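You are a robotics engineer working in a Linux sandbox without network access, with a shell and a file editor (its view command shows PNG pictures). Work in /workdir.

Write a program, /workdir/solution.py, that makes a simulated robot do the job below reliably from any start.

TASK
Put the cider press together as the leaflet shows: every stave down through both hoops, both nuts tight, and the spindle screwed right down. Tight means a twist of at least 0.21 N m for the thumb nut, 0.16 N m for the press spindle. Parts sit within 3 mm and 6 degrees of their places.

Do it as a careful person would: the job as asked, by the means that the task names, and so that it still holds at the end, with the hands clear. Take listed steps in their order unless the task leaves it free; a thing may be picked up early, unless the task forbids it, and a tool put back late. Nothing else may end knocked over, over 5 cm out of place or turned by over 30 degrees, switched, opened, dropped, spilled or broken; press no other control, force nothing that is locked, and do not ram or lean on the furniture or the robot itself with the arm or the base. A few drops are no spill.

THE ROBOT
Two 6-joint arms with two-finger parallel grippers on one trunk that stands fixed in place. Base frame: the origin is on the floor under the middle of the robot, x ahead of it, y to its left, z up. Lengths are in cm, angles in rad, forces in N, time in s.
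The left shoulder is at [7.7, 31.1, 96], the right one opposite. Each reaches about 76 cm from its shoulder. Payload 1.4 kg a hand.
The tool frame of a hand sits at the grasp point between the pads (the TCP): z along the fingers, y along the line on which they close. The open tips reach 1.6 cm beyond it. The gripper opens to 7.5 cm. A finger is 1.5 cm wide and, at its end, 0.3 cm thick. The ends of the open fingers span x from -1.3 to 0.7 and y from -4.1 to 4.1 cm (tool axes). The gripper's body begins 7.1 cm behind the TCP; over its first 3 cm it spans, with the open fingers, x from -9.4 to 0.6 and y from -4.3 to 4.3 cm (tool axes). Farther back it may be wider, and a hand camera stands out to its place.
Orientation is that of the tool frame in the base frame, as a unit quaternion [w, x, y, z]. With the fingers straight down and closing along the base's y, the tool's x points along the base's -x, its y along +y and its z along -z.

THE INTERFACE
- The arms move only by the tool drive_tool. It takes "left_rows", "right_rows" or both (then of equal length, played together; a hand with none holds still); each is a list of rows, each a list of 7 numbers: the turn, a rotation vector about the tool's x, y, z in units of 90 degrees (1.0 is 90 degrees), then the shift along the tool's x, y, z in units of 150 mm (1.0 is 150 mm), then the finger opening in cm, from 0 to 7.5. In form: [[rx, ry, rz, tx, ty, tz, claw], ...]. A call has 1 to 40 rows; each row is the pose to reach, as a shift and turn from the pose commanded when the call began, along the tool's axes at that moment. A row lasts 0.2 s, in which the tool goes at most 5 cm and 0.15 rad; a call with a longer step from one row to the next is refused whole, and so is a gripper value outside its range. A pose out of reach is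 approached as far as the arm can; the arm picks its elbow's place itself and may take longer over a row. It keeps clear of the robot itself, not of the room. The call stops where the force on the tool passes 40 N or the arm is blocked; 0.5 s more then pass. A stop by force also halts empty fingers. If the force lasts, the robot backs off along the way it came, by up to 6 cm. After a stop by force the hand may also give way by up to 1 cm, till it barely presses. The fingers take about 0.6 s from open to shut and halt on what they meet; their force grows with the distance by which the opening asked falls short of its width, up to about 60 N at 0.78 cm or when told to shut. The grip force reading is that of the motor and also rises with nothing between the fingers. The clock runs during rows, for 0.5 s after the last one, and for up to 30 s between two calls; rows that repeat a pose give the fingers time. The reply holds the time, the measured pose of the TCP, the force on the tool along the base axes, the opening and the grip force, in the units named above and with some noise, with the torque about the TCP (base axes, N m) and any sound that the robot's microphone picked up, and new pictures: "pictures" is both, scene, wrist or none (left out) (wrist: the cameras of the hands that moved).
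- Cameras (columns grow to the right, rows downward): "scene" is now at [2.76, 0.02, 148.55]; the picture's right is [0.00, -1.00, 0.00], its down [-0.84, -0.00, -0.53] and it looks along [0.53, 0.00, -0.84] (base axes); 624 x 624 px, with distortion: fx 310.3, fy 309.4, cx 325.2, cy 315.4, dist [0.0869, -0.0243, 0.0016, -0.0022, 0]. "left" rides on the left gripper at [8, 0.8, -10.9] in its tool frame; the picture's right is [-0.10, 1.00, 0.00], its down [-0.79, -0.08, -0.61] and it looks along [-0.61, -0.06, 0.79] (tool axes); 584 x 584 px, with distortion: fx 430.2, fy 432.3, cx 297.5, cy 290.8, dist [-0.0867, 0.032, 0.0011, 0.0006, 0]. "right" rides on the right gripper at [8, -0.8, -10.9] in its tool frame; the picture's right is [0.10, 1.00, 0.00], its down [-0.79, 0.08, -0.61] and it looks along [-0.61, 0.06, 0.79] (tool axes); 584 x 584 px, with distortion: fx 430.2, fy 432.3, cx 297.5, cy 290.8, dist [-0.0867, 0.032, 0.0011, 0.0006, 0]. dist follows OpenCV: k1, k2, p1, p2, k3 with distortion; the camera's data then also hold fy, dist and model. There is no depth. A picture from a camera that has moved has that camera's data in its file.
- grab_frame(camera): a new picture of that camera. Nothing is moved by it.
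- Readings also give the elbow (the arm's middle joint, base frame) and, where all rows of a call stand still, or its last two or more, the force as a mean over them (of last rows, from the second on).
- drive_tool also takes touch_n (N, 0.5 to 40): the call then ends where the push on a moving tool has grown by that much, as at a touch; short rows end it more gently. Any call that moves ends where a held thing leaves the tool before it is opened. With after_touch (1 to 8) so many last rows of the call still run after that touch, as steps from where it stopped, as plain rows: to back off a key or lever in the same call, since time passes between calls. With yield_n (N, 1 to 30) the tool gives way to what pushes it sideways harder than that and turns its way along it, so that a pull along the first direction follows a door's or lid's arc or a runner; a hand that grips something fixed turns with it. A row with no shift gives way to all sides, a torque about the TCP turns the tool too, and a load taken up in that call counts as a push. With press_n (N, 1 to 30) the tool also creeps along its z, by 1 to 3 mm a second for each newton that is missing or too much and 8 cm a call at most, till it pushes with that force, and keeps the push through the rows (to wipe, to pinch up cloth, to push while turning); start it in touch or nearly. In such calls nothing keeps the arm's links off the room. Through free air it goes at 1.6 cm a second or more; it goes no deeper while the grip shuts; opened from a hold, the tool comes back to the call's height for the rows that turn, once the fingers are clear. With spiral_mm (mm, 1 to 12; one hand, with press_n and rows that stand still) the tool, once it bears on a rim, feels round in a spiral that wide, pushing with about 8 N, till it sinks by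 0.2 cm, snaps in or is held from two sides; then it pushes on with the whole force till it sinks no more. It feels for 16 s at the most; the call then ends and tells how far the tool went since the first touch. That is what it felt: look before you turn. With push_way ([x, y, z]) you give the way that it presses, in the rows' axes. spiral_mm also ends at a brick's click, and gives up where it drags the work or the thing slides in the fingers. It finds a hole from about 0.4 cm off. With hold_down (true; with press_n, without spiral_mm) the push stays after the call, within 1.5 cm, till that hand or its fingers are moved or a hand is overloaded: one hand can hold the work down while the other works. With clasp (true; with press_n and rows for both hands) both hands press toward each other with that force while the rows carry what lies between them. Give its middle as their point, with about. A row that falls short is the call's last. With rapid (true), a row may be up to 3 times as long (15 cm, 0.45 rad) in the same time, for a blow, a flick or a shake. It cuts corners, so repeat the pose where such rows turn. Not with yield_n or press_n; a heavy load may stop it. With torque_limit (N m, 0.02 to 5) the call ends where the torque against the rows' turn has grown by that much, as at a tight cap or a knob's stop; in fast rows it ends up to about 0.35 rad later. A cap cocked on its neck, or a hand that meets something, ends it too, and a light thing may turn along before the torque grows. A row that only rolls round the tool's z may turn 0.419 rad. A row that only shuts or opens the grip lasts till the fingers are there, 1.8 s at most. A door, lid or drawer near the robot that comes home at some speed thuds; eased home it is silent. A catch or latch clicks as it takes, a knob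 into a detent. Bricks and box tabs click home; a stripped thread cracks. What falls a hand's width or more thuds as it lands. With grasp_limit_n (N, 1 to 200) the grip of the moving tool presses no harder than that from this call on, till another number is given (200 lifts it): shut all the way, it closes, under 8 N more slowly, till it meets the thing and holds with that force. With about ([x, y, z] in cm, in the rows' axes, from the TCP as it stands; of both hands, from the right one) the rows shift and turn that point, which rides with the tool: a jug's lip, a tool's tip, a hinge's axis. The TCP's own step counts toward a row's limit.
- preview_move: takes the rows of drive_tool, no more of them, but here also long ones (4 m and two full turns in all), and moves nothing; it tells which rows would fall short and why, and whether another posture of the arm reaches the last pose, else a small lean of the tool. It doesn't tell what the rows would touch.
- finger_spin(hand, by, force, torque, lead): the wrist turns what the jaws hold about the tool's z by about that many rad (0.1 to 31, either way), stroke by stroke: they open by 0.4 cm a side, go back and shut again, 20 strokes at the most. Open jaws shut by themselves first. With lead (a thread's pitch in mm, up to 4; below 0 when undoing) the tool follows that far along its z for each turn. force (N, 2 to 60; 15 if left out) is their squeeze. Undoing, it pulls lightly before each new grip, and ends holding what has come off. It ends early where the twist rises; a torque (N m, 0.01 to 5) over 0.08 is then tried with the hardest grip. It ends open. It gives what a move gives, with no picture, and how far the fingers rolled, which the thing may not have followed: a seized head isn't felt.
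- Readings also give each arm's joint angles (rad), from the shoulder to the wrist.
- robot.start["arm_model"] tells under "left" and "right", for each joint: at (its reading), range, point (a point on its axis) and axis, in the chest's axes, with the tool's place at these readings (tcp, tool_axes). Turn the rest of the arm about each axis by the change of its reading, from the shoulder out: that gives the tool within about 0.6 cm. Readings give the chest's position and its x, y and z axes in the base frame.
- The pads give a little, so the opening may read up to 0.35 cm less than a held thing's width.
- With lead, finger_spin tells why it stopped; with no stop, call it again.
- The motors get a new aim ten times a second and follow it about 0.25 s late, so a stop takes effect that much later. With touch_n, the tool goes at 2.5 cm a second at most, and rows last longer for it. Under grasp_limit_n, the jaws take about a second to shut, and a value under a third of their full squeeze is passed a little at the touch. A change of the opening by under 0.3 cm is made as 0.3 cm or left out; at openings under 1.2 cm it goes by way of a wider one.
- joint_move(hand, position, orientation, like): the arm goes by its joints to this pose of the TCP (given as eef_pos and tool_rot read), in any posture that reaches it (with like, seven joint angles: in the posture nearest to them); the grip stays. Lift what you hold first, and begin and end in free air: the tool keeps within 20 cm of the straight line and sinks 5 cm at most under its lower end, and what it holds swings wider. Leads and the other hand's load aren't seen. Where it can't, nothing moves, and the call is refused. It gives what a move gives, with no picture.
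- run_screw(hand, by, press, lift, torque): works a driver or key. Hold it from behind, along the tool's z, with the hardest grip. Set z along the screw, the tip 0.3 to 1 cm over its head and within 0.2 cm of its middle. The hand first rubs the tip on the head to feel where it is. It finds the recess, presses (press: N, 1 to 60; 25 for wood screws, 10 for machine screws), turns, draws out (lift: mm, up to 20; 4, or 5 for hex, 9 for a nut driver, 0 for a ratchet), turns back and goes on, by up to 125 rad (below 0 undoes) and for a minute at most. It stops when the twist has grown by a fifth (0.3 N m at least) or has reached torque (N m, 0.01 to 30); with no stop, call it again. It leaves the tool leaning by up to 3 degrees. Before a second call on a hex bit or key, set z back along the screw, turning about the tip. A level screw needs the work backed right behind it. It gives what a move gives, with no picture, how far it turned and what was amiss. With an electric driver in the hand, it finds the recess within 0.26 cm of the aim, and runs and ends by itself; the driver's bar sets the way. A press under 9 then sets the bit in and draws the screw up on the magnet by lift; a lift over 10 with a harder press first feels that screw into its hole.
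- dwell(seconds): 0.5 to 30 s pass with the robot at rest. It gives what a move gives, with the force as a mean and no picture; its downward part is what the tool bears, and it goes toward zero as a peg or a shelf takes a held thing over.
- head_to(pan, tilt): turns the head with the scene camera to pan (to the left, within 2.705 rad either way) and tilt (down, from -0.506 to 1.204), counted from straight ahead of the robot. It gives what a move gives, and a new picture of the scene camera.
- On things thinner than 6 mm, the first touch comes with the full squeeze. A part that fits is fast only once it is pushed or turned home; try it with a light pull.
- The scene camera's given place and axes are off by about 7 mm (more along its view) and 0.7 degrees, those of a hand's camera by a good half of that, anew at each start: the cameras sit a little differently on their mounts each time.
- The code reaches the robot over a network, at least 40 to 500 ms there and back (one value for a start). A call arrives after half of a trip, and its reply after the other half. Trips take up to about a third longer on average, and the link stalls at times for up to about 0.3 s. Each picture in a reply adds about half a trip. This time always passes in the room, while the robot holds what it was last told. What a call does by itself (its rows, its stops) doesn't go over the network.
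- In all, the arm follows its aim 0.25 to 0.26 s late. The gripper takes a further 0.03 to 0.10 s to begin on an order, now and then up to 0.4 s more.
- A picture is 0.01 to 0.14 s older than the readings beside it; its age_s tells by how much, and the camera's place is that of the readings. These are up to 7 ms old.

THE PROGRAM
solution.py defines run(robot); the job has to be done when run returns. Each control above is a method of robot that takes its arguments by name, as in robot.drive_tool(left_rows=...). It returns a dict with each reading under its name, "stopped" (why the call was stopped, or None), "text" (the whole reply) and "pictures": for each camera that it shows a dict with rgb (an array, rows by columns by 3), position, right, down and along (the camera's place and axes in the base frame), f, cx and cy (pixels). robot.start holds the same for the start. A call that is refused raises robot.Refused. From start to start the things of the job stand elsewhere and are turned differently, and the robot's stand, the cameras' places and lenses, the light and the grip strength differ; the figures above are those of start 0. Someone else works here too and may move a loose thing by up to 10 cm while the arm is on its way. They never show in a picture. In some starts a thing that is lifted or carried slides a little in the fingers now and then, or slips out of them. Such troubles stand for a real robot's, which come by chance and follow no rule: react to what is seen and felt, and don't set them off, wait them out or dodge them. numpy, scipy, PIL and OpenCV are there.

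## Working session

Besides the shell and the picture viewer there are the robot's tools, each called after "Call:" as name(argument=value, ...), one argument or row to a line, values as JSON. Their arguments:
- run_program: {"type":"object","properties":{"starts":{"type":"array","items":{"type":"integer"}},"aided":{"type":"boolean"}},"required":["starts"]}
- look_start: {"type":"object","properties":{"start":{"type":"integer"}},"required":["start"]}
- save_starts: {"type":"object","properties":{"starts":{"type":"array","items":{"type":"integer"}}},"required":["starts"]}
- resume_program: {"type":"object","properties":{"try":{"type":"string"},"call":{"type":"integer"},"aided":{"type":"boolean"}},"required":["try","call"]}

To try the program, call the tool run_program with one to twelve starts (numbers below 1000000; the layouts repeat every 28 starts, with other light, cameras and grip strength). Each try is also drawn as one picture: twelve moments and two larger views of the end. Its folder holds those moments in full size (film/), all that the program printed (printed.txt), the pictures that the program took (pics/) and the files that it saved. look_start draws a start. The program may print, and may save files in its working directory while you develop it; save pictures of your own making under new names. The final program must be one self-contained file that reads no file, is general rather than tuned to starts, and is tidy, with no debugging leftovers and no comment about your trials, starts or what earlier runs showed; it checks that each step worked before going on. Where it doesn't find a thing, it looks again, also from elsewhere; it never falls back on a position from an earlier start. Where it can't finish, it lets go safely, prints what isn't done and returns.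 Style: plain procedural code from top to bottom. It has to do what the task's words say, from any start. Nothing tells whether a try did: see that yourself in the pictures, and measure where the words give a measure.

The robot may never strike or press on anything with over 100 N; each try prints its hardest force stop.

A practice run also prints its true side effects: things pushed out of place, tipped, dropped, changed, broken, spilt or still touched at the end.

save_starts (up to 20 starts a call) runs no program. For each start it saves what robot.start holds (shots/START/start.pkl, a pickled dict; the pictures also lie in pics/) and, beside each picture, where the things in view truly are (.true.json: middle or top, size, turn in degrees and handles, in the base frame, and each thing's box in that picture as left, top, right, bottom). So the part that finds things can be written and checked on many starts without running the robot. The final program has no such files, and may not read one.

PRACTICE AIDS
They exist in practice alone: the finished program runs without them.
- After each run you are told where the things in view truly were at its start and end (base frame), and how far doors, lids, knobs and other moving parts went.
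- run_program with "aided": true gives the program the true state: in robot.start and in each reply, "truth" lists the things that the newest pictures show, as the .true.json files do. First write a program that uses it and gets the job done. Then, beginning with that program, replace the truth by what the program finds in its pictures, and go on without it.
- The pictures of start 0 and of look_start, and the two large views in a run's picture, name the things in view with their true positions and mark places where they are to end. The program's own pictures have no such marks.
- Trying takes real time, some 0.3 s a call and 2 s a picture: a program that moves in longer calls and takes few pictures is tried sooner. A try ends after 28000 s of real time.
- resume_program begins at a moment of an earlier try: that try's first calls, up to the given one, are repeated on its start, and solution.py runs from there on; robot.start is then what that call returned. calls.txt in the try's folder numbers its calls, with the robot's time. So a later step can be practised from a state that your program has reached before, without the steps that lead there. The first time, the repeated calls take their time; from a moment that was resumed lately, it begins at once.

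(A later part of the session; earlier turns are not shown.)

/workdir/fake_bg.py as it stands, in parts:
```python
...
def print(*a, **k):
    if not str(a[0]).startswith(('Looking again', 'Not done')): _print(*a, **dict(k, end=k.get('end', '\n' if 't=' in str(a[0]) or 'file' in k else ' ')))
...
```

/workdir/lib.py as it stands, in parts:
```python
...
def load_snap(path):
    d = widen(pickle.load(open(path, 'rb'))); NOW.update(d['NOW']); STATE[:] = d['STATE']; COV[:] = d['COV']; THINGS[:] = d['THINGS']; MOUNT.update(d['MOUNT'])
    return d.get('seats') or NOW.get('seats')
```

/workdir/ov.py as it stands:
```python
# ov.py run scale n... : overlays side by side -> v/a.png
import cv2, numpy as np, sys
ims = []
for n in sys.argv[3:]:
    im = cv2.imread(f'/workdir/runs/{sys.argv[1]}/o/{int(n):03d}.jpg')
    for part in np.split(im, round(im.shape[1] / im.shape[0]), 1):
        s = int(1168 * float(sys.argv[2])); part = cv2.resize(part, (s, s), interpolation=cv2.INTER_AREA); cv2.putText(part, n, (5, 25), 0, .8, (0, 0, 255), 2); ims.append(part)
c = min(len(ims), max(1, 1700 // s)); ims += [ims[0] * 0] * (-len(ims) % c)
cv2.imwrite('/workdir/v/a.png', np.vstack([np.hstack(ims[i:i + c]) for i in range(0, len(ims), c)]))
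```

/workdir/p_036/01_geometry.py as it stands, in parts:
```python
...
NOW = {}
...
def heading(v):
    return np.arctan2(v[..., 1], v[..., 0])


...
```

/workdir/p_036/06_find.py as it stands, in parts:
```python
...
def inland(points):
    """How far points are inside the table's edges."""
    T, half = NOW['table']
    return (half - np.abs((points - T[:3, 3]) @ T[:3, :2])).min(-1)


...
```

```bash
cd /workdir; export OMP_NUM_THREADS=1; grep "spot sleeve \[\(39\|4[0-3]\)\." runs/036_start316/out.txt | cut -c1-90 | head -50; cat > t60.py <<'E'
exec(open('/workdir/lib.py').read())
load_snap('/workdir/runs/036_start316/snap_survey.pkl')
T,half=NOW['table']; print(T[:3,3],half,heading(T[:3,0]), inland(np.array([[40.5,-28.5,74]])))
E
python t60.py; python ov.py 036_start316 .7 12 16
```

```text
[7 16]     spot sleeve [41.87 -28.04 76.81] yaw -0 tilt 0 0.10 0.26  3.00 
[38 66]     spot sleeve [41.96 -28.76 76.80] yaw 0 tilt 0 0.08 0.23  3.00 
[39 69]     spot sleeve [41.98 -28.83 76.80] yaw -0 tilt 0 0.11 0.19  3.00 
[40 72]     spot sleeve [41.94 -29.34 76.80] yaw -0 tilt 0 0.24 0.21  3.00 
[90 179]     spot sleeve [41.74 -27.98 74.98] yaw 29 tilt 90 0.16 0.18  3.00 
[92 187]     spot sleeve [42.01 -29.45 74.99] yaw 50 tilt 90 0.37 0.46  3.00 
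[92 187]     spot sleeve [41.92 -29.39 76.80] yaw -0 tilt 0 0.26 0.21  3.00 
[92 187]     spot sleeve [41.97 -29.42 74.99] yaw -130 tilt 90 0.39 0.40  3.00 
[97 205]     spot sleeve [41.80 -29.62 75.00] yaw 49 tilt 90 -0.29 0.07  3.00 
[97 205]     spot sleeve [41.81 -29.58 74.75] yaw 49 tilt 88 -0.28 0.10 P 3.00 no
[99 214]     spot sleeve [42.02 -29.46 74.99] yaw 50 tilt 90 0.00 0.00  3.00 
[99 214]     spot sleeve [42.02 -29.46 74.99] yaw 50 tilt 90 0.00 0.00 P 3.00 no
[101 220]     spot sleeve [42.04 -29.49 74.99] yaw 49 tilt 90 -0.32 0.08  3.00 
[101 220]     spot sleeve [42.05 -29.47 75.01] yaw 49 tilt 91 -0.32 0.09 P 3.00 no
[103 225]     spot sleeve [42.02 -29.46 74.99] yaw 50 tilt 90 0.00 0.00  3.00 
[103 225]     spot sleeve [42.02 -29.46 74.99] yaw 50 tilt 90 0.00 0.00 P 3.00 no
[105 229]     spot sleeve [42.02 -29.46 74.99] yaw 50 tilt 90 0.00 0.00  3.00 
[105 229]     spot sleeve [42.02 -29.46 74.99] yaw 50 tilt 90 0.00 0.00 P 3.00 no
[107 235]     spot sleeve [42.02 -29.46 74.99] yaw 50 tilt 90 0.00 0.00  3.00 
[107 235]     spot sleeve [42.02 -29.46 74.99] yaw 50 tilt 90 0.00 0.00 P 3.00 no
[109 240]     spot sleeve [42.02 -29.46 74.99] yaw 50 tilt 90 0.00 0.00  3.00 
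[109 240]     spot sleeve [42.02 -29.46 74.99] yaw 50 tilt 90 0.00 0.00 P 3.00 no
[111 247]     spot sleeve [42.02 -29.46 74.99] yaw 50 tilt 90 0.00 0.00  3.00 
[111 247]     spot sleeve [42.02 -29.46 74.99] yaw 50 tilt 90 0.00 0.00 P 3.00 no
[113 251]     spot sleeve [42.02 -29.46 74.99] yaw 50 tilt 90 0.00 0.00  3.00 
[113 251]     spot sleeve [42.02 -29.46 74.99] yaw 50 tilt 90 0.00 0.00 P 3.00 no
[115 256]     spot sleeve [42.02 -29.46 74.99] yaw 50 tilt 90 0.00 0.00  3.00 
[115 256]     spot sleeve [42.02 -29.46 74.99] yaw 50 tilt 90 0.00 0.00 P 3.00 no
[117 261]     spot sleeve [42.02 -29.46 74.99] yaw 50 tilt 90 0.00 0.00  3.00 
[117 261]     spot sleeve [42.02 -29.46 74.99] yaw 50 tilt 90 0.00 0.00 P 3.00 no
[119 267]     spot sleeve [42.02 -29.46 74.99] yaw 50 tilt 90 0.00 0.00  3.00 
[119 267]     spot sleeve [42.02 -29.46 74.99] yaw 50 tilt 90 0.00 0.00 P 3.00 no
[121 272]     spot sleeve [42.02 -29.46 74.99] yaw 50 tilt 90 0.00 0.00  3.00 
[121 272]     spot sleeve [42.02 -29.46 74.99] yaw 50 tilt 90 0.00 0.00 P 3.00 no
[123 277]     spot sleeve [42.02 -29.46 74.99] yaw 50 tilt 90 0.00 0.00  3.00 
[123 277]     spot sleeve [42.02 -29.46 74.99] yaw 50 tilt 90 0.00 0.00 P 3.00 no
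[125 282]     spot sleeve [42.02 -29.46 74.99] yaw 50 tilt 90 0.00 0.00  3.00 
[125 282]     spot sleeve [42.02 -29.46 74.99] yaw 50 tilt 90 0.00 0.00 P 3.00 no
[127 288]     spot sleeve [42.02 -29.46 74.99] yaw 50 tilt 90 0.00 0.00  3.00 
[127 288]     spot sleeve [42.02 -29.46 74.99] yaw 50 tilt 90 0.00 0.00 P 3.00 no
[129 292]     spot sleeve [42.02 -29.46 74.99] yaw 50 tilt 90 0.00 0.00  3.00 
[129 292]     spot sleeve [42.02 -29.46 74.99] yaw 50 tilt 90 0.00 0.00 P 3.00 no
[131 296]     spot sleeve [42.02 -29.46 74.99] yaw 50 tilt 90 0.00 0.00  3.00 
[131 296]     spot sleeve [42.02 -29.46 74.99] yaw 50 tilt 90 0.00 0.00 P 3.00 no
[133 301]     spot sleeve [42.02 -29.46 74.99] yaw 50 tilt 90 0.00 0.00  3.00 
[133 301]     spot sleeve [42.02 -29.46 74.99] yaw 50 tilt 90 0.00 0.00 P 3.00 no
[135 305]     spot sleeve [42.02 -29.46 74.99] yaw 50 tilt 90 0.00 0.00  3.00 
[135 305]     spot sleeve [42.02 -29.46 74.99] yaw 50 tilt 90 0.00 0.00 P 3.00 no
[137 309]     spot sleeve [42.02 -29.46 74.99] yaw 50 tilt 90 0.00 0.00  3.00 
[137 309]     spot sleeve [42.02 -29.46 74.99] yaw 50 tilt 90 0.00 0.00 P 3.00 no
[81.00 2.50 74.00] [39.00 63.50] 0.0 [-1.50]
```

View /workdir/v/a.png

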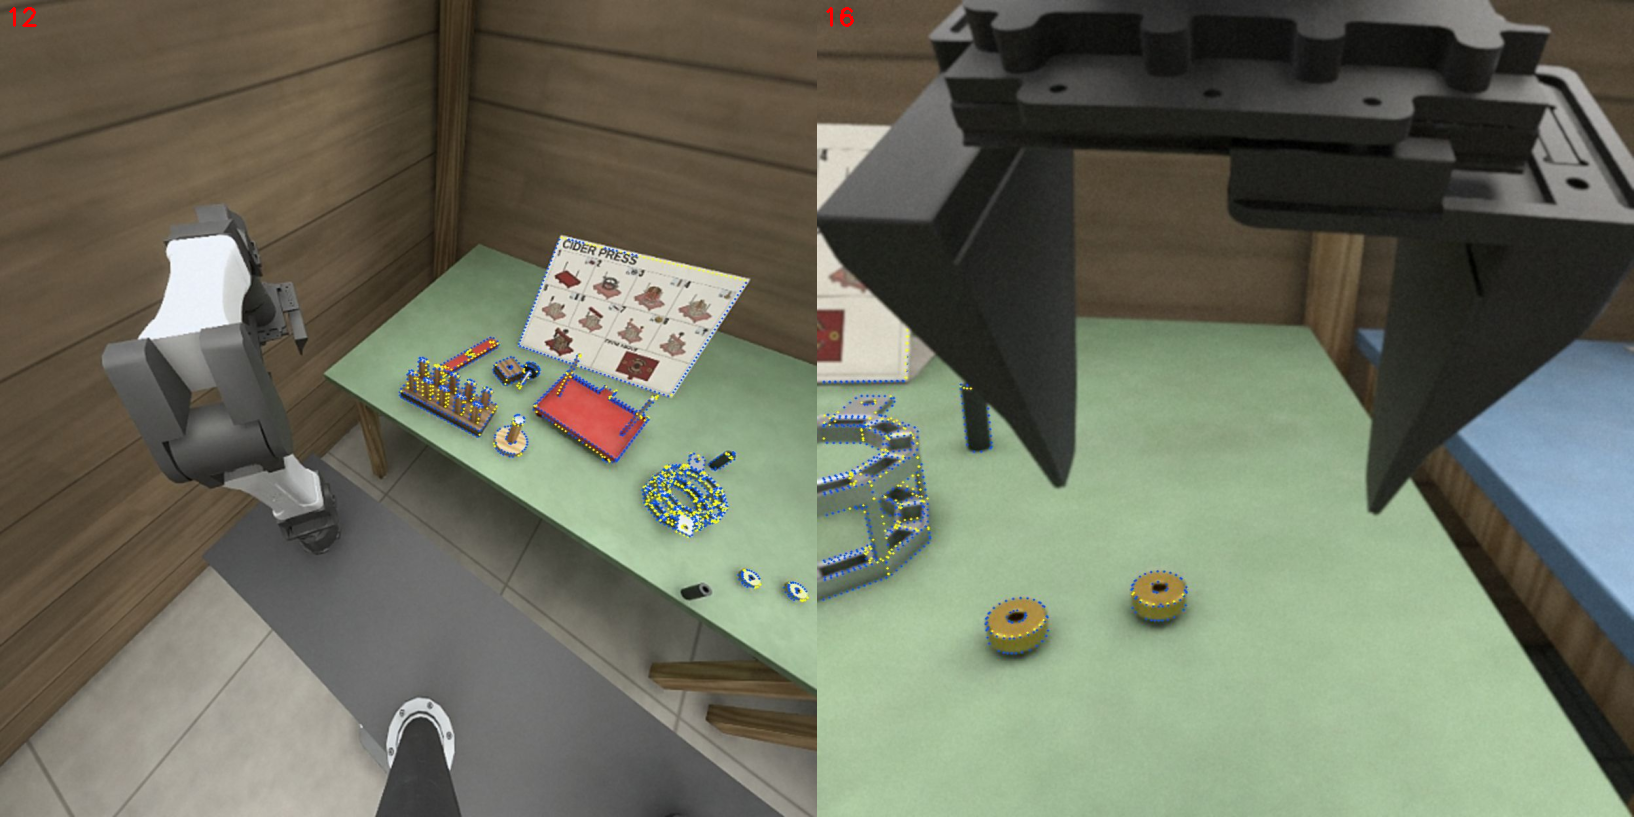

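```bash
cd /workdir; wc -l p/0*.py; cat p/06_find.py
```

```text
   177 p/01_geometry.py
   167 p/02_shapes.py
   202 p/03_edges.py
   301 p/04_belief.py
   251 p/05_moves.py
   259 p/06_find.py
   281 p/07_plan.py
   145 p/07b_look.py
   310 p/08_work.py
   105 p/09_screw.py
   173 p/09b_pan.py
    99 p/09c_run.py
  2470 total


# ---------------------------------------------------------------- finding things by their colours

# For each paint, the ranges of log green, log red / green and log blue / green, taken against the table.
SHADES = np.array([[[-.36, .2], [-.1, .06], [-.06, .05]], [[-2, .3], [.55, 2], [-.3, .4]], [[-1, .35], [.17, .55], [-.4, -.02]],
                   [[-4, -.42], [-.1, .2], [-.08, .35]], [[-.9, .45], [.02, .22], [.07, .3]], [[-.8, .4], [-.05, .36], [-1.3, -.08]],
                   [[-1.3, -.2], [.2, .48], [-.25, .02]], [[-4, -.6], [-.1, 2], [-2, .4]], [[.02, 1], [.03, .3], [.05, .35]]])
TRUNK_GREY, TABLE_GREEN = (120, 120, 120), (158, 182, 148)
ZOOM = 260.
CELLS = np.array([[x, y, TABLE] for y in np.arange(-130, 130.) for x in np.arange(-40, 140.)]).reshape(260, 180, 3)
# The ways in which things can rest: turns from upright.
RESTS = dict(stave=[0 * EX, 1.57 * EX, 1.57 * EY], sleeve=[0 * EX, 1.57 * EX], nut=[0 * EX, 1.57 * EX, np.pi * EX],
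             plunger=[0 * EX, 1.864 * EX], spindle=[1.57 * EX, 1.28 * EX, np.pi * EX], beam=[0 * EX, 1.57 * EX, 2.8 * EX], hoop=[0 * EX, np.pi * EX])


def balance(cam, points, colour):
    """Takes out a camera's colour cast from now on, by points that are mostly of a known colour."""
    xy = flat(camera_pose(cam), points)
    xy = xy[(np.abs(xy) < .95 * cam['size'] / cam['f'] / 2).all(1)]
    if cam['name'] != 'scene':
        xy = xy[cast(stage(MOUNT[cam['name']], hand_bodies(cam['name'], np.eye(4))), xy)[1] < 0]
    if len(xy) > 200:
        columns, rows = np.clip(to_pixel(cam, xy), 0, cam['size'] - 1).astype(int).T
        gains = np.median(np.array(colour) / (cv2.blur(cam['rgb'], (3, 3))[rows, columns] + 3), 0)
        NOW['gains'][cam['name']] = NOW['gains'][cam['name']] * (gains / gains[1]).astype(np.float32)


def add_colours(cam):
    """Adds undistorted pictures of how much each pixel looks like each paint, and of where it shows nothing or the robot."""
    cam['T'] = camera_pose(cam)
    cam['mid'] = int(ZOOM * cam['size'][0] / cam['f'][0] / 1.9)
    axis = np.arange(-cam['mid'], cam['mid'] + 1) / ZOOM
    uv = to_pixel(cam, np.stack(np.meshgrid(axis, axis), -1)).astype(np.float32)
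    r, g, b = cv2.split(np.log(cv2.remap(cv2.GaussianBlur(cam['rgb'], (0, 0), cam['f'][0] / 450), uv, None, cv2.INTER_LINEAR) + 5))
    shade = np.dstack([g, r - g, b - g])
    table = (g > 4.4) & (shade[..., 1:] < -.05).all(2)
    if table.sum() > 1500 or cam['name'] not in NOW['tint']:
        NOW['tint'][cam['name']] = np.median(shade[table], 0) if table.any() else np.array([5.2, -.12, -.17])
    shade -= NOW['tint'][cam['name']]
    table = (table & (np.abs(shade) < [.5, .08, .08]).all(2)).astype(np.float32)[..., None]
    shade -= cv2.blur(shade * table, (45, 45)) / (cv2.blur(table, (45, 45))[..., None] + .02)
    cam['looks'] = np.array([np.clip(.5 + np.minimum(shade - low, high - shade) / [.2, .05, .05], 0, 1).prod(2)
                             for low, high in SHADES.transpose(0, 2, 1)], np.float32)
    cam['looks'][BRASS] = np.maximum(cam['looks'][BRASS], .6 * cam['looks'][WHITE])
    if cam['name'] == 'scene':
        robot = arm_bodies('left') + arm_bodies('right') + [(MODEL['trunk'], np.eye(4))]
    else:
        robot = hand_bodies(cam['name'], tool(cam['name'])) + arm_bodies(OTHER[cam['name']])
    cam['blind'] = np.pad(g[1:-1, 1:-1] < 1.7, 1, constant_values=True) | drawn(cam, robot, 6).any(0)


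def pixels(cam, points):
    """Row and column of points in the undistorted picture."""
    xy = np.clip(np.rint(flat(cam['T'], points) * ZOOM + cam['mid']), 0, 2 * cam['mid']).astype(int)
    return xy[..., 1], xy[..., 0]


def drawn(cam, bodies, grow=0):
    """For each paint, the pixels of the undistorted picture that solids of that paint cover."""
    masks = np.zeros(cam['looks'].shape, np.uint8)
    for m, T in bodies:
        for corners, paint in zip(m['corners'], m['paint']):
            xy = np.clip(flat(cam['T'], carried(T, corners)), -20, 20)
            if (np.abs(xy) < 20).all(1).sum() > 2:
                xy -= unit(xy - xy.mean(0)) * .6 / ZOOM
                cv2.fillConvexPoly(masks[paint], cv2.convexHull(((xy * ZOOM + cam['mid']) * 8).astype(np.int32)), 1, cv2.LINE_8, 3)
    return np.array([cv2.dilate(mask, np.ones((2 * grow + 1,) * 2)) for mask in masks]) if grow else masks


def map_table(cam):
    """Adds what a picture shows of the table to its outline, and walls off what lies beside and behind it."""
    add_colours(cam)
    # Looking at a layer below the top as well keeps the table's green rim from counting as top.
    at = pixels(cam, np.array([CELLS, CELLS - 3.5 * UP]))
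    NOW['green'] = np.where(cam['blind'][at].any(0), NOW['green'], cam['looks'][GREEN][at].min(0) > .6)
    _, labels, stats, _ = cv2.connectedComponentsWithStats(cv2.erode(NOW['green'].astype(np.uint8), np.ones((3, 3))))
    top = (labels > 0) & (stats[labels, 4] > 35)
    if top.any():
        centre, size, angle = cv2.minAreaRect(CELLS[top][:, :2].astype(np.float32))
        towards = np.radians(angle + 90 * (size[0] > size[1]))
        towards += np.pi * (np.cos(towards - heading(np.array(centre))) < 0)
        deep, wide = np.sort(size) / 2
        NOW['table'] = pose(turn(UP, towards), [*centre, TABLE]), np.array([deep, wide])
        shoulders = carried(inv(NOW['table'][0]), list(SHOULDER.values()))[:, 1]
        walls = [(deep + 15, 0, 10, 150)] + [(0, s * max(wide + 15, (s * shoulders).max() + 55), 150, 10) for s in (-1, 1)]
        NOW['walls'] = [(np.array([[x, y, -TABLE, 100, a, b, 0, 99] for x, y, a, b in walls]), NOW['table'][0])]


def inland(points):
    """How far points are inside the table's edges."""
    T, half = NOW['table']
    return (half - np.abs((points - T[:3, 3]) @ T[:3, :2])).min(-1)


def evidence(cam):
    """For each paint and pixel: up to 1 if it looks like that paint and no known thing accounts for it, and -1 if it is table."""
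    T, half = NOW['table']
    top = carried(T, np.transpose(grid(*(np.linspace(-h, h, 30) for h in half - 1), [0])))
    region = np.zeros(cam['blind'].shape, np.uint8)
    cv2.fillConvexPoly(region, cv2.convexHull(np.transpose(pixels(cam, top)[::-1]).astype(np.int32)), 1)
    known = drawn(cam, bodies_of(others_than([])), 2)
    known[BROWN] = known[WOOD] = known[BROWN] | known[WOOD]
    looks, green = cam['looks'], cam['looks'][GREEN]
    explained = np.maximum((looks * known).max(0), .4 * known.any(0))
    signs = np.maximum(np.maximum(looks, .3 * (1 - green)) - explained, 0) - green * (1 - explained)
    signs[:WHITE, region == 0] = 0
    signs[np.arange(len(signs)) != BLACK] *= 1 - known[WHITE]
    return signs * ~cam['blind']


def likeness(cam, bodies):
    """How well bodies account for the evidence, without leaving more of their colours around them."""
    masks, signs = drawn(cam, bodies), cam['signs']
    masks[[GREEN, HOLE]] = 0
    inside = masks.any(0)
    around = (cv2.dilate(inside.astype(np.uint8), np.ones((9, 9))) > cv2.dilate(inside.astype(np.uint8), np.ones((3, 3))))
    if not around.any():
        return 0.
    main = masks.sum((1, 2)).argmax()
    return np.where(masks[:, inside], signs[:, inside], -1).max(0).mean() - np.maximum(signs[main][around], 0).mean()


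def floor_under(points):
    """The height of what a loose part would rest on at some points."""
    height = np.full(len(points), TABLE)
    for thing in others_than([]):
        if thing['kind'] in ('pan', 'rack'):
            _, _, _, top, a, b = BULK[thing['kind']][0, :6]
            height[(np.abs(carried(inv(thing['T']), points)[:, :2]) < [a, b]).all(1)] = TABLE + top
    return height


def resting(kind, way, middles, yaws):
    """Poses of a thing that rests in one way on some points."""
    corners = MODEL[kind]['points'] @ rot(way).T
    base = (corners.min(0) + corners.max(0)) / 2 * [1, 1, 0] + corners[:, 2].min() * UP
    return pose(turn(UP, yaws), middles) @ pose(rot(way), -base)


def known_room():
    return prism_set([(BULK[thing['kind']], thing['T']) for thing in others_than([]) if not thing['hand']] + NOW['walls'])


def landing_spots(kind, propped):
    """The points on which a thing may rest freely, or those on which it may stand while it leans on another."""
    T, half = NOW['table']
    spots = carried(T, np.transpose(grid(*(np.arange(-h, h, .7 + .3 * propped) for h in half), [0])))
    spots = spots[from_arms(spots) < 90 + 20 * (kind == 'leaflet')]
    if propped:
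        spots = np.concatenate([spots + high * UP for high in (0, FLOOR, 6, FLOOR + HOOP_TOP)])
        return spots[np.abs(gaps(spots + UP, 0., known_room(), 9.) + .5) < np.ptp(SKIN[kind], axis=0).max() / 2 + 1]
    spots[:, 2] = floor_under(spots) if kind in MASS else TABLE
    return spots


def guesses(cams, kind, bodies, ways, spots):
    """The likeliest poses of a thing, which with all that is on it is made up of bodies."""
    solids = [(carried(T, corners), paint, area) for m, T in bodies for corners, paint, area in zip(m['corners'], m['paint'], m['areas'])]
    share = np.array([area * (paint not in (GREEN, HOLE)) for _, paint, area in solids])
    drawn_from = [solids[i] for i in np.searchsorted(np.cumsum(share) / share.sum(), np.arange(.005, 1, .01))]
    inner = np.array([RANDOM.dirichlet([1, 1, 1]) @ RANDOM.permutation(corners)[:3] for corners, _, _ in drawn_from])
    paints = np.array([paint for _, paint, _ in drawn_from])
    found = []
    for way in ways:
        points = carried(resting(kind, way, spots, 0.), inner[::2])
        backing = np.mean([np.maximum(cam['signs'][paints[::2], *pixels(cam, points)], 0).mean(1) for cam in cams], 0)
        near = spots[np.argsort(-backing)[:min(np.sum(backing > .08), 4000 // len(ways))]]
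        yaws = [0.] if kind in ROUND and abs(rot(way)[2, 2]) > .99 else np.radians(np.arange(0, 360, 10))
        poses = np.array([resting(kind, way, near, yaw) for yaw in yaws])
        score = np.zeros(poses.shape[:2])
        for cam in cams:
            for i, some in enumerate(poses):
                rows, columns = pixels(cam, carried(some, inner))
                area = rows.var(1) * columns.var(1) - ((rows * columns).mean(1) - rows.mean(1) * columns.mean(1)) ** 2
                score[i] += cam['signs'][paints, rows, columns].mean(1) * (np.abs(area) ** .25 * norm(near - cam['T'][:3, 3])) ** .7
        for _ in range(10 * (len(near) > 0)):
            i, j = np.unravel_index(score.argmax(), score.shape)
            found.append((score[i, j], poses[i, j]))
            score[np.ix_(np.abs(wrapped(np.subtract(yaws, yaws[i]))) < .6, norm(near - near[j]) < 3)] = -1
    found.sort(key=lambda item: -item[0])
    return [T for score, T in found[:12] if score > .5 * found[0][0]]


def framed(cam, kind, T):
    """Tells whether nearly all of a thing lies inside a picture."""
    uv = to_pixel(cam, flat(cam['T'], carried(T, SKIN[kind])))
    return ((uv > 8) & (uv < cam['size'] - 8)).all(1).mean() > (.3 if kind == 'leaflet' else .9)


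def spot(thing, cams, any_way):
    """Searches pictures for a lost thing with all that is on it, and tells whether it was found.

    With any_way a part may have fallen over, or lean on something.
    """
    kind, group = thing['kind'], with_riders(thing)
    own = [(MODEL[other['kind']], inv(thing['T']) @ other['T']) for other in group]
    for cam in cams:
        cam['signs'] = evidence(cam)
    trace_views(thing, cams, any_way)
    ways = RESTS.get(kind, [0 * EX])[:None if any_way else 1]
    starts = [(T, None, False) for T in guesses(cams, kind, own, ways, landing_spots(kind, False))]
    starts += [(raised(block['T'], .55), block, False) for block in of_kind('block') if kind == 'spindle' and not block['lost']]
    starts += [(*thing['was'], False)] if thing['was'] else []
    if any_way and kind in MASS:
        leans = [rotvec(turn(axis, angle) @ rot(way)) for way in ways for axis in (EX, EY) for angle in (-.6, -.25, .25, .6)]
        starts += [(T, None, True) for T in guesses(cams, kind, own, ways + leans, landing_spots(kind, True))]
        starts += [(*thing['was'], True)] if thing['was'] else []
    rest, room, best = bodies_of(others_than([])), known_room(), (.55, None, None, None)
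    for start, on, propped in starts:
        bodies = [(m, start @ T) for m, T in own]
        middle, leeway = carried(start, [MODEL[kind]['middle']])[0], spread(.6, .12, *((.6, .12) if propped else (.1, .01)))
        L = np.vstack([np.zeros((6 * len(cams), 6))] + [twist_at(middle, T[:3, 3]) @ np.sqrt(leeway) for _, T in bodies])
        u, _, points, worth = match(cams, bodies, lambda cam, T: rest, L)
        T = twisted(start, L[6 * len(cams):][:6] @ u)
        likes = [likeness(cam, [(m, T @ D) for m, D in own]) for cam in cams if framed(cam, kind, T)]
        like, edges = np.mean(likes or [0]), points @ worth / max(points.sum(), 1)
        # In its holder a part stands out too little by its colour, so its edges have to do.
        like = max(like, edges - .15) if on and like > -.1 else like
        outside = carried(T, SKIN[kind])
        gap = gaps(outside, 0., room).min()
        possible = not any_way or on or gap > -.8 and outside[:, 2].min() > TABLE - .6 and (gap < .8 or not propped)
        trace_spot(kind, T, like, edges, propped, gap, possible)
        score = like + edges - .1 * propped - .1 * (T[2, 2] < -.5)
        if possible and min(like, edges) > .2 and score > best[0]:
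            best = score, T, on, propped
    _, T, on, propped = best
    if T is not None:
        for other, (_, D) in zip(group, own):
            if other is not thing:
                settle_thing(other, T @ D, spread(.06, .01, .02), other['on'])
            elif propped:
                settle_thing(thing, T, spread(.5, .08), on)
            else:
                settle_thing(thing, T, spread(.06, .01) if on else spread(1.5, .05, .1 * any_way, .03 * any_way), on)
        if norm(twist_to(cams[-1]['T'], camera_pose(cams[-1]))) < .5:
            see(cams[-1:], [], group + others_than(group))
        thing['checked'] = cams[-1]['name'] != 'scene'
    return T is not None


def review(cam):
    """Checks what is believed against a fresh picture, and makes that picture ready to be searched."""
    known = [thing for thing in others_than([]) if not thing['hand']]
    fitted = known and see([cam], [(known, .25)])
    for base in known if cam['name'] != 'scene' else []:
        group = with_riders(base)
        if not base['on'] and base['kind'] != 'leaflet' and sum(thing['points'] for thing in group) >= 30 and not fits(group, .3):
            if see_anew([cam], [(base, spread(.8, .1, 0, 0))], [(group, .4)]):
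                trace('moved', base['kind'])
                fitted = see([cam], [(known, .25)])
    for thing in known if fitted and cam['name'] != 'scene' else []:
        if not thing['lost'] and framed(cam, thing['kind'], thing['T']) and norm(thing['T'][:3, 3] - cam['T'][:3, 3]) < 60:
            thing['checked'] |= thing['points'] >= 20 and thing['worth'] > .3
            if thing['points'] >= 30 and thing['worth'] < (.08 if thing['on'] else .2) and not thing['seat'] and thing['kind'] != 'leaflet':
                trace('refuted', thing['kind'], thing['worth'], thing['points'])
                lose(thing)
    add_colours(cam)
    return cam
```

```bash
cd /workdir; cat p/07b_look.py; cat p/09c_run.py
```

```text
# ---------------------------------------------------------------- looking round

def lookouts(hand, point, distances):
    """Tool poses from which a hand's camera sees a point, just below the fingertips."""
    towards, tilt, far = grid(heading(point - SHOULDER[hand]) + np.linspace(-1.6, 1.6, 13), np.arange(.1, 1.25, .22), distances)
    R = leaning(towards, tilt)
    return pose(R, point - far[:, None] * (R @ [-.31, 0, .95]) - R @ MOUNT[hand][:3, 3])


def shown(hand, T, points, bodies):
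    """The share of some points that a hand's camera sees past bodies, with the tool at T."""
    C = T @ MOUNT[hand]
    xy = flat(C, points)
    depth = cast(stage(C, bodies + hand_bodies(hand, T)), xy)[0]
    return np.mean((depth > (points - C[:3, 3]) @ C[:3, 2] - .5) & (np.abs(xy) < .6).all(1))


def look_at(points, distances, hands=HANDS, unlike=()):
    """Takes a picture of some points from well above the table, with the empty hand that sees them best, or returns None.

    It is taken from another side than the pictures unlike.
    """
    centre, room, bodies, options = points.mean(0), obstacles(), bodies_of(others_than([])), []
    for hand in hands:
        poses = lookouts(hand, centre, distances)
        poses = poses[ease(hand, poses) > .08]
        balls, radii = arm_balls(hand, poses, 7.5)
        poses = poses[((balls[..., 2] - radii).min(-1) > TABLE + 13) & (clearance(hand, poses, 7.5, room) > 2.9)]
        sight = centre - (poses @ MOUNT[hand])[:, :3, 3]
        worth = -.02 * norm(sight) - np.abs(unit(sight)[:, 2] + .75) + RANDOM.uniform(0, .3, len(poses))
        for cam in unlike:
            worth += 1.5 * np.minimum(norm(unit(sight) - unit(centre - cam['T'][:3, 3])), .7)
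        options += [(worth[i] + shown(hand, poses[i], points, bodies), hand, poses[i]) for i in np.argsort(-worth)[:15] if not held(hand)]
    for _, hand, T in sorted(options, key=lambda option: -option[0])[:4]:
        if travel(hand, T, 7.5):
            return review(snap(hand))
    return None


def eyes_on(worker, points, way):
    """The cameras that see some points while a hand takes the poses way: its own and, if that can be brought round, the other's."""
    centre, hand = points.mean(0), OTHER[worker]
    poses = np.concatenate([tool(hand)[None], lookouts(hand, centre, [21, 26, 32, 40, 48])])
    sight = centre - (poses @ MOUNT[hand])[:, :3, 3]
    theirs = unit(centre - (way[0] @ MOUNT[worker])[:3, 3])
    worth = np.minimum(norm(np.cross(unit(sight), theirs)), .9) - .015 * norm(sight) - .8 * np.abs(unit(sight)[:, 2] + .55)
    worth[0] += .2
    good = np.flatnonzero(ease(hand, poses) > .06)
    good = good[clearance(hand, poses[good], width(hand), obstacles(), partner=as_partner(worker, way)) > 2]
    good = good[np.argsort(-worth[good])[:25]]
    bodies = hand_bodies(worker, way[0])
    seen = np.array([shown(hand, poses[i], points, bodies) for i in good])
    for i in good[seen > .3][np.argsort(-(worth[good] + seen)[seen > .3])[:3]]:
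        if i == 0 or travel(hand, poses[i], ask=False):
            return [worker, hand]
    return [worker]


def around(point, size):
    return point + np.r_[np.eye(3), -np.eye(3)] * size


def scan(towards):
    """Turns the head, and returns its picture."""
    reply = NOW['robot'].head_to(pan=float(np.clip(towards, -2, 2)), tilt=.95)
    take_readings(reply)
    return camera('scene', reply['pictures']['scene'])


def inspect(point, distances):
    """Searches a place from two sides for what is lost."""
    cams = []
    for _ in range(2):
        cams += filter(None, [look_at(around(point, [8, 8, 0]), distances, unlike=cams)])
    for thing in lost_things() if cams else []:
        spot(thing, cams, True)


def sift(cam, any_way):
    """Searches a picture for what is lost. A part that may have fallen is then made sure of from two more sides."""
    for thing in lost_things() if cam else []:
        if thing['lost'] and spot(thing, [cam], any_way) and any_way and thing['kind'] in MASS:
            lose(thing)
            inspect(pivot(thing), [28, 35, 43])


def search(any_way=True):
    """Looks for what is lost: where it was, then with the head, then with the hands all over the table."""
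    T, half = NOW['table']
    for distances in ([30, 38], [24, 34, 46]):
        for thing in lost_things():
            if thing['was'] and thing['lost'] and any_way:
                inspect(pivot(thing), distances)
            elif thing['was'] and thing['lost']:
                sift(look_at(around(pivot(thing), [8, 8, 0]), distances), False)
    for aside in (0, -.6, .6):
        if lost_things():
            park()
            sift(review(scan(heading(T[:3, 3]) + aside)), any_way)
    spots = carried(T, np.transpose(grid([-.75, -.25, .25], np.linspace(-1.1, 1.1, 8), [0])) * np.r_[half, 0])
    for point in sorted(spots, key=from_arms):
        if lost_things():
            sift(look_at(around(point, [8, 8, 0]), [34, 42, 50]), any_way)
    if any(thing['kind'] in MASS or thing['kind'] in ('pan', 'rack') for thing in lost_things()):
        raise RuntimeError('I cannot find the ' + ', '.join(thing['kind'] for thing in lost_things()))


def survey():
    """Finds the table and everything on it, and learns on the way how the arms and cameras are off."""
    for kind in ('leaflet', 'pan', 'rack'):
        new_thing(kind)
    for x, y in zip(*grid(np.arange(-2, 3) * 4.6, [-2.6, 2.6])):
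        new_thing('stave', pose(p=[x, y, .6]), of_kind('rack')[0])
    for kind in ('hoop', 'beam', 'plunger', 'block', 'spindle', 'sleeve', 'sleeve', 'nut', 'nut'):
        new_thing(kind)
    balance(snap('scene'), np.transpose(grid(np.linspace(6, 15, 20), np.linspace(-18, 18, 40), [86])), TRUNK_GREY)
    park()
    for towards in (0, 1, -1):
        if NOW['table'] is None:
            map_table(scan(towards))
    if NOW['table'] is None:
        raise RuntimeError('I cannot find the table')
    for aside in (.7, -.7, 0):
        cam = scan(heading(NOW['table'][0][:3, 3]) + aside)
        map_table(cam)
    sift(cam, False)
    for hand in HANDS:
        start, cams = MOUNT[hand], []
        for towards in heading(NOW['table'][0][:3, 3] - SHOULDER[hand]) + SIDE[hand] * np.array([.35, -.15, .85, 1.35]):
            T = pose(leaning(towards, .4), SHOULDER[hand] + turn(UP, towards)[:, 0] * 30 + UP * 10)
            travel(hand, T, 7.5)
            balance(snap(hand), CELLS[NOW['green']], TABLE_GREEN)
            cams.append(snap(hand))
            fit_mount(cams, start)
            sift(review(cams[-1]), False)
            if len(cams) % 2 == 0:
                map_table(scan(heading(NOW['table'][0][:3, 3]) + .7 * SIDE[hand]))
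    for _ in range(2):
        search(False)
        for thing in others_than([]):
            if not thing['checked'] and not thing['on'] and thing['kind'] != 'leaflet':
                sift(look_at(around(pivot(thing), [4, 4, 0]), [28, 36, 44]), False)
    search(False)


# ---------------------------------------------------------------- the job

def list_seats():
    """The places of the parts, in the leaflet's order."""
    pan, hoop = of_kind('pan')[0], of_kind('hoop')[0]

    def on_pan(z, places=(0,)):
        return [dict(on=pan, T=pose(p=[x, 0, z])) for x in places]

    slots = [dict(on=hoop, T=pose(turn(UP, a + np.pi / 2), turn(UP, a) @ (SLOT * EX))) for a in np.arange(10) * np.pi / 5]
    return dict(hoop=on_pan(FLOOR), stave=slots, plunger=on_pan(FLOOR), sleeve=on_pan(FLOOR + HOOP_TOP, (-ROD, ROD)),
                beam=on_pan(14.8), nut=on_pan(16.68, (-ROD, ROD)), spindle=on_pan(13.55))


def hardest_first(slots):
    """Sorts the slots by how hard each would be to fill between the staves of all the others."""
    stave = min(of_kind('stave'), key=lambda thing: from_arms(pivot(thing)))
    worth = []
    for slot in slots:
        NOW['ghosts'] = [(BULK['stave'], seat_pose(other)) for other in slots if other is not slot]
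        plan = seat_plan(stave, slot, stave['T'])
        worth.append(plan['worth'] if plan else -9)
    NOW['ghosts'] = []
    trace('slots', worth)
    return [slots[i] for i in np.argsort(worth)]


def build(seats):
    """Does, in the leaflet's order, whatever is not done yet."""
    for kind in ('hoop', 'stave', 'plunger', 'sleeve', 'beam', 'nut'):
        fill(kind, hardest_first(seats[kind]) if kind == 'stave' else seats[kind])
        trace_stage(kind, seats)
    # A nut that is tightened alone would tip the hoops, so both are run down first.
    first, second = of_kind('nut')
    screw_home(first, False)
    screw_home(second, True)
    screw_home(first, True)
    trace_stage('tight', seats)
    fill('spindle', seats['spindle'])
    trace_stage('spindle', seats)
    screw_home(of_kind('spindle')[0], True)


def assemble(seats):
    """Sets the table up for the work, unless that has begun, and builds the press."""
    search()
    if not of_kind('hoop')[0]['seat']:
        gather()
        bring_pan(seats)
        gather()
    trace_stage('pan', seats)
    build(seats)
    for hand in HANDS:
        look_at(around(of_kind('pan')[0]['T'][:3, 3] + 11 * UP, 6), [28, 34], [hand])


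def free_hands():
    """Puts down what the hands hold, and takes them clear."""
    NOW['ghosts'] = []
    for hand in HANDS:
        if held(hand):
            put_aside(held(hand))
    park()


def undone():
    """What is still wrong with the press."""
    parts = [thing for thing in THINGS if thing['kind'] in MASS]
    wrong = [thing['kind'] + ' not in place' for thing in parts if thing['lost'] or not thing['seat'] or not seated(thing, thing['seat'])]
    return wrong + [thing['kind'] + ' not tight' for thing in parts if thing['kind'] in THREAD and not thing.get('tight')]


def worked(step, *arguments):
    """Does a step of the job, and tells whether it ran to its end."""
    try:
        step(*arguments)
    except (RuntimeError, InterruptedError, NOW['robot'].Refused) as trouble:
        print('Trouble:', trouble)
        trace_trouble()
        return False
    return True


def run(robot):
    robot = trace_robot(robot)
    begin(robot)
    worked(survey)
    seats = list_seats()
    trace_stage('survey', seats)
    for _ in range(5 if NOW['table'] else 0):
        for thing in THINGS:
            thing['tries'] = 0
        done = worked(assemble, seats) and not undone()
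        if worked(free_hands) and done:
            break
    trace_stage('end', None)
    print('Not done: ' + ', '.join(undone()) if undone() else 'The press is put together.')
```

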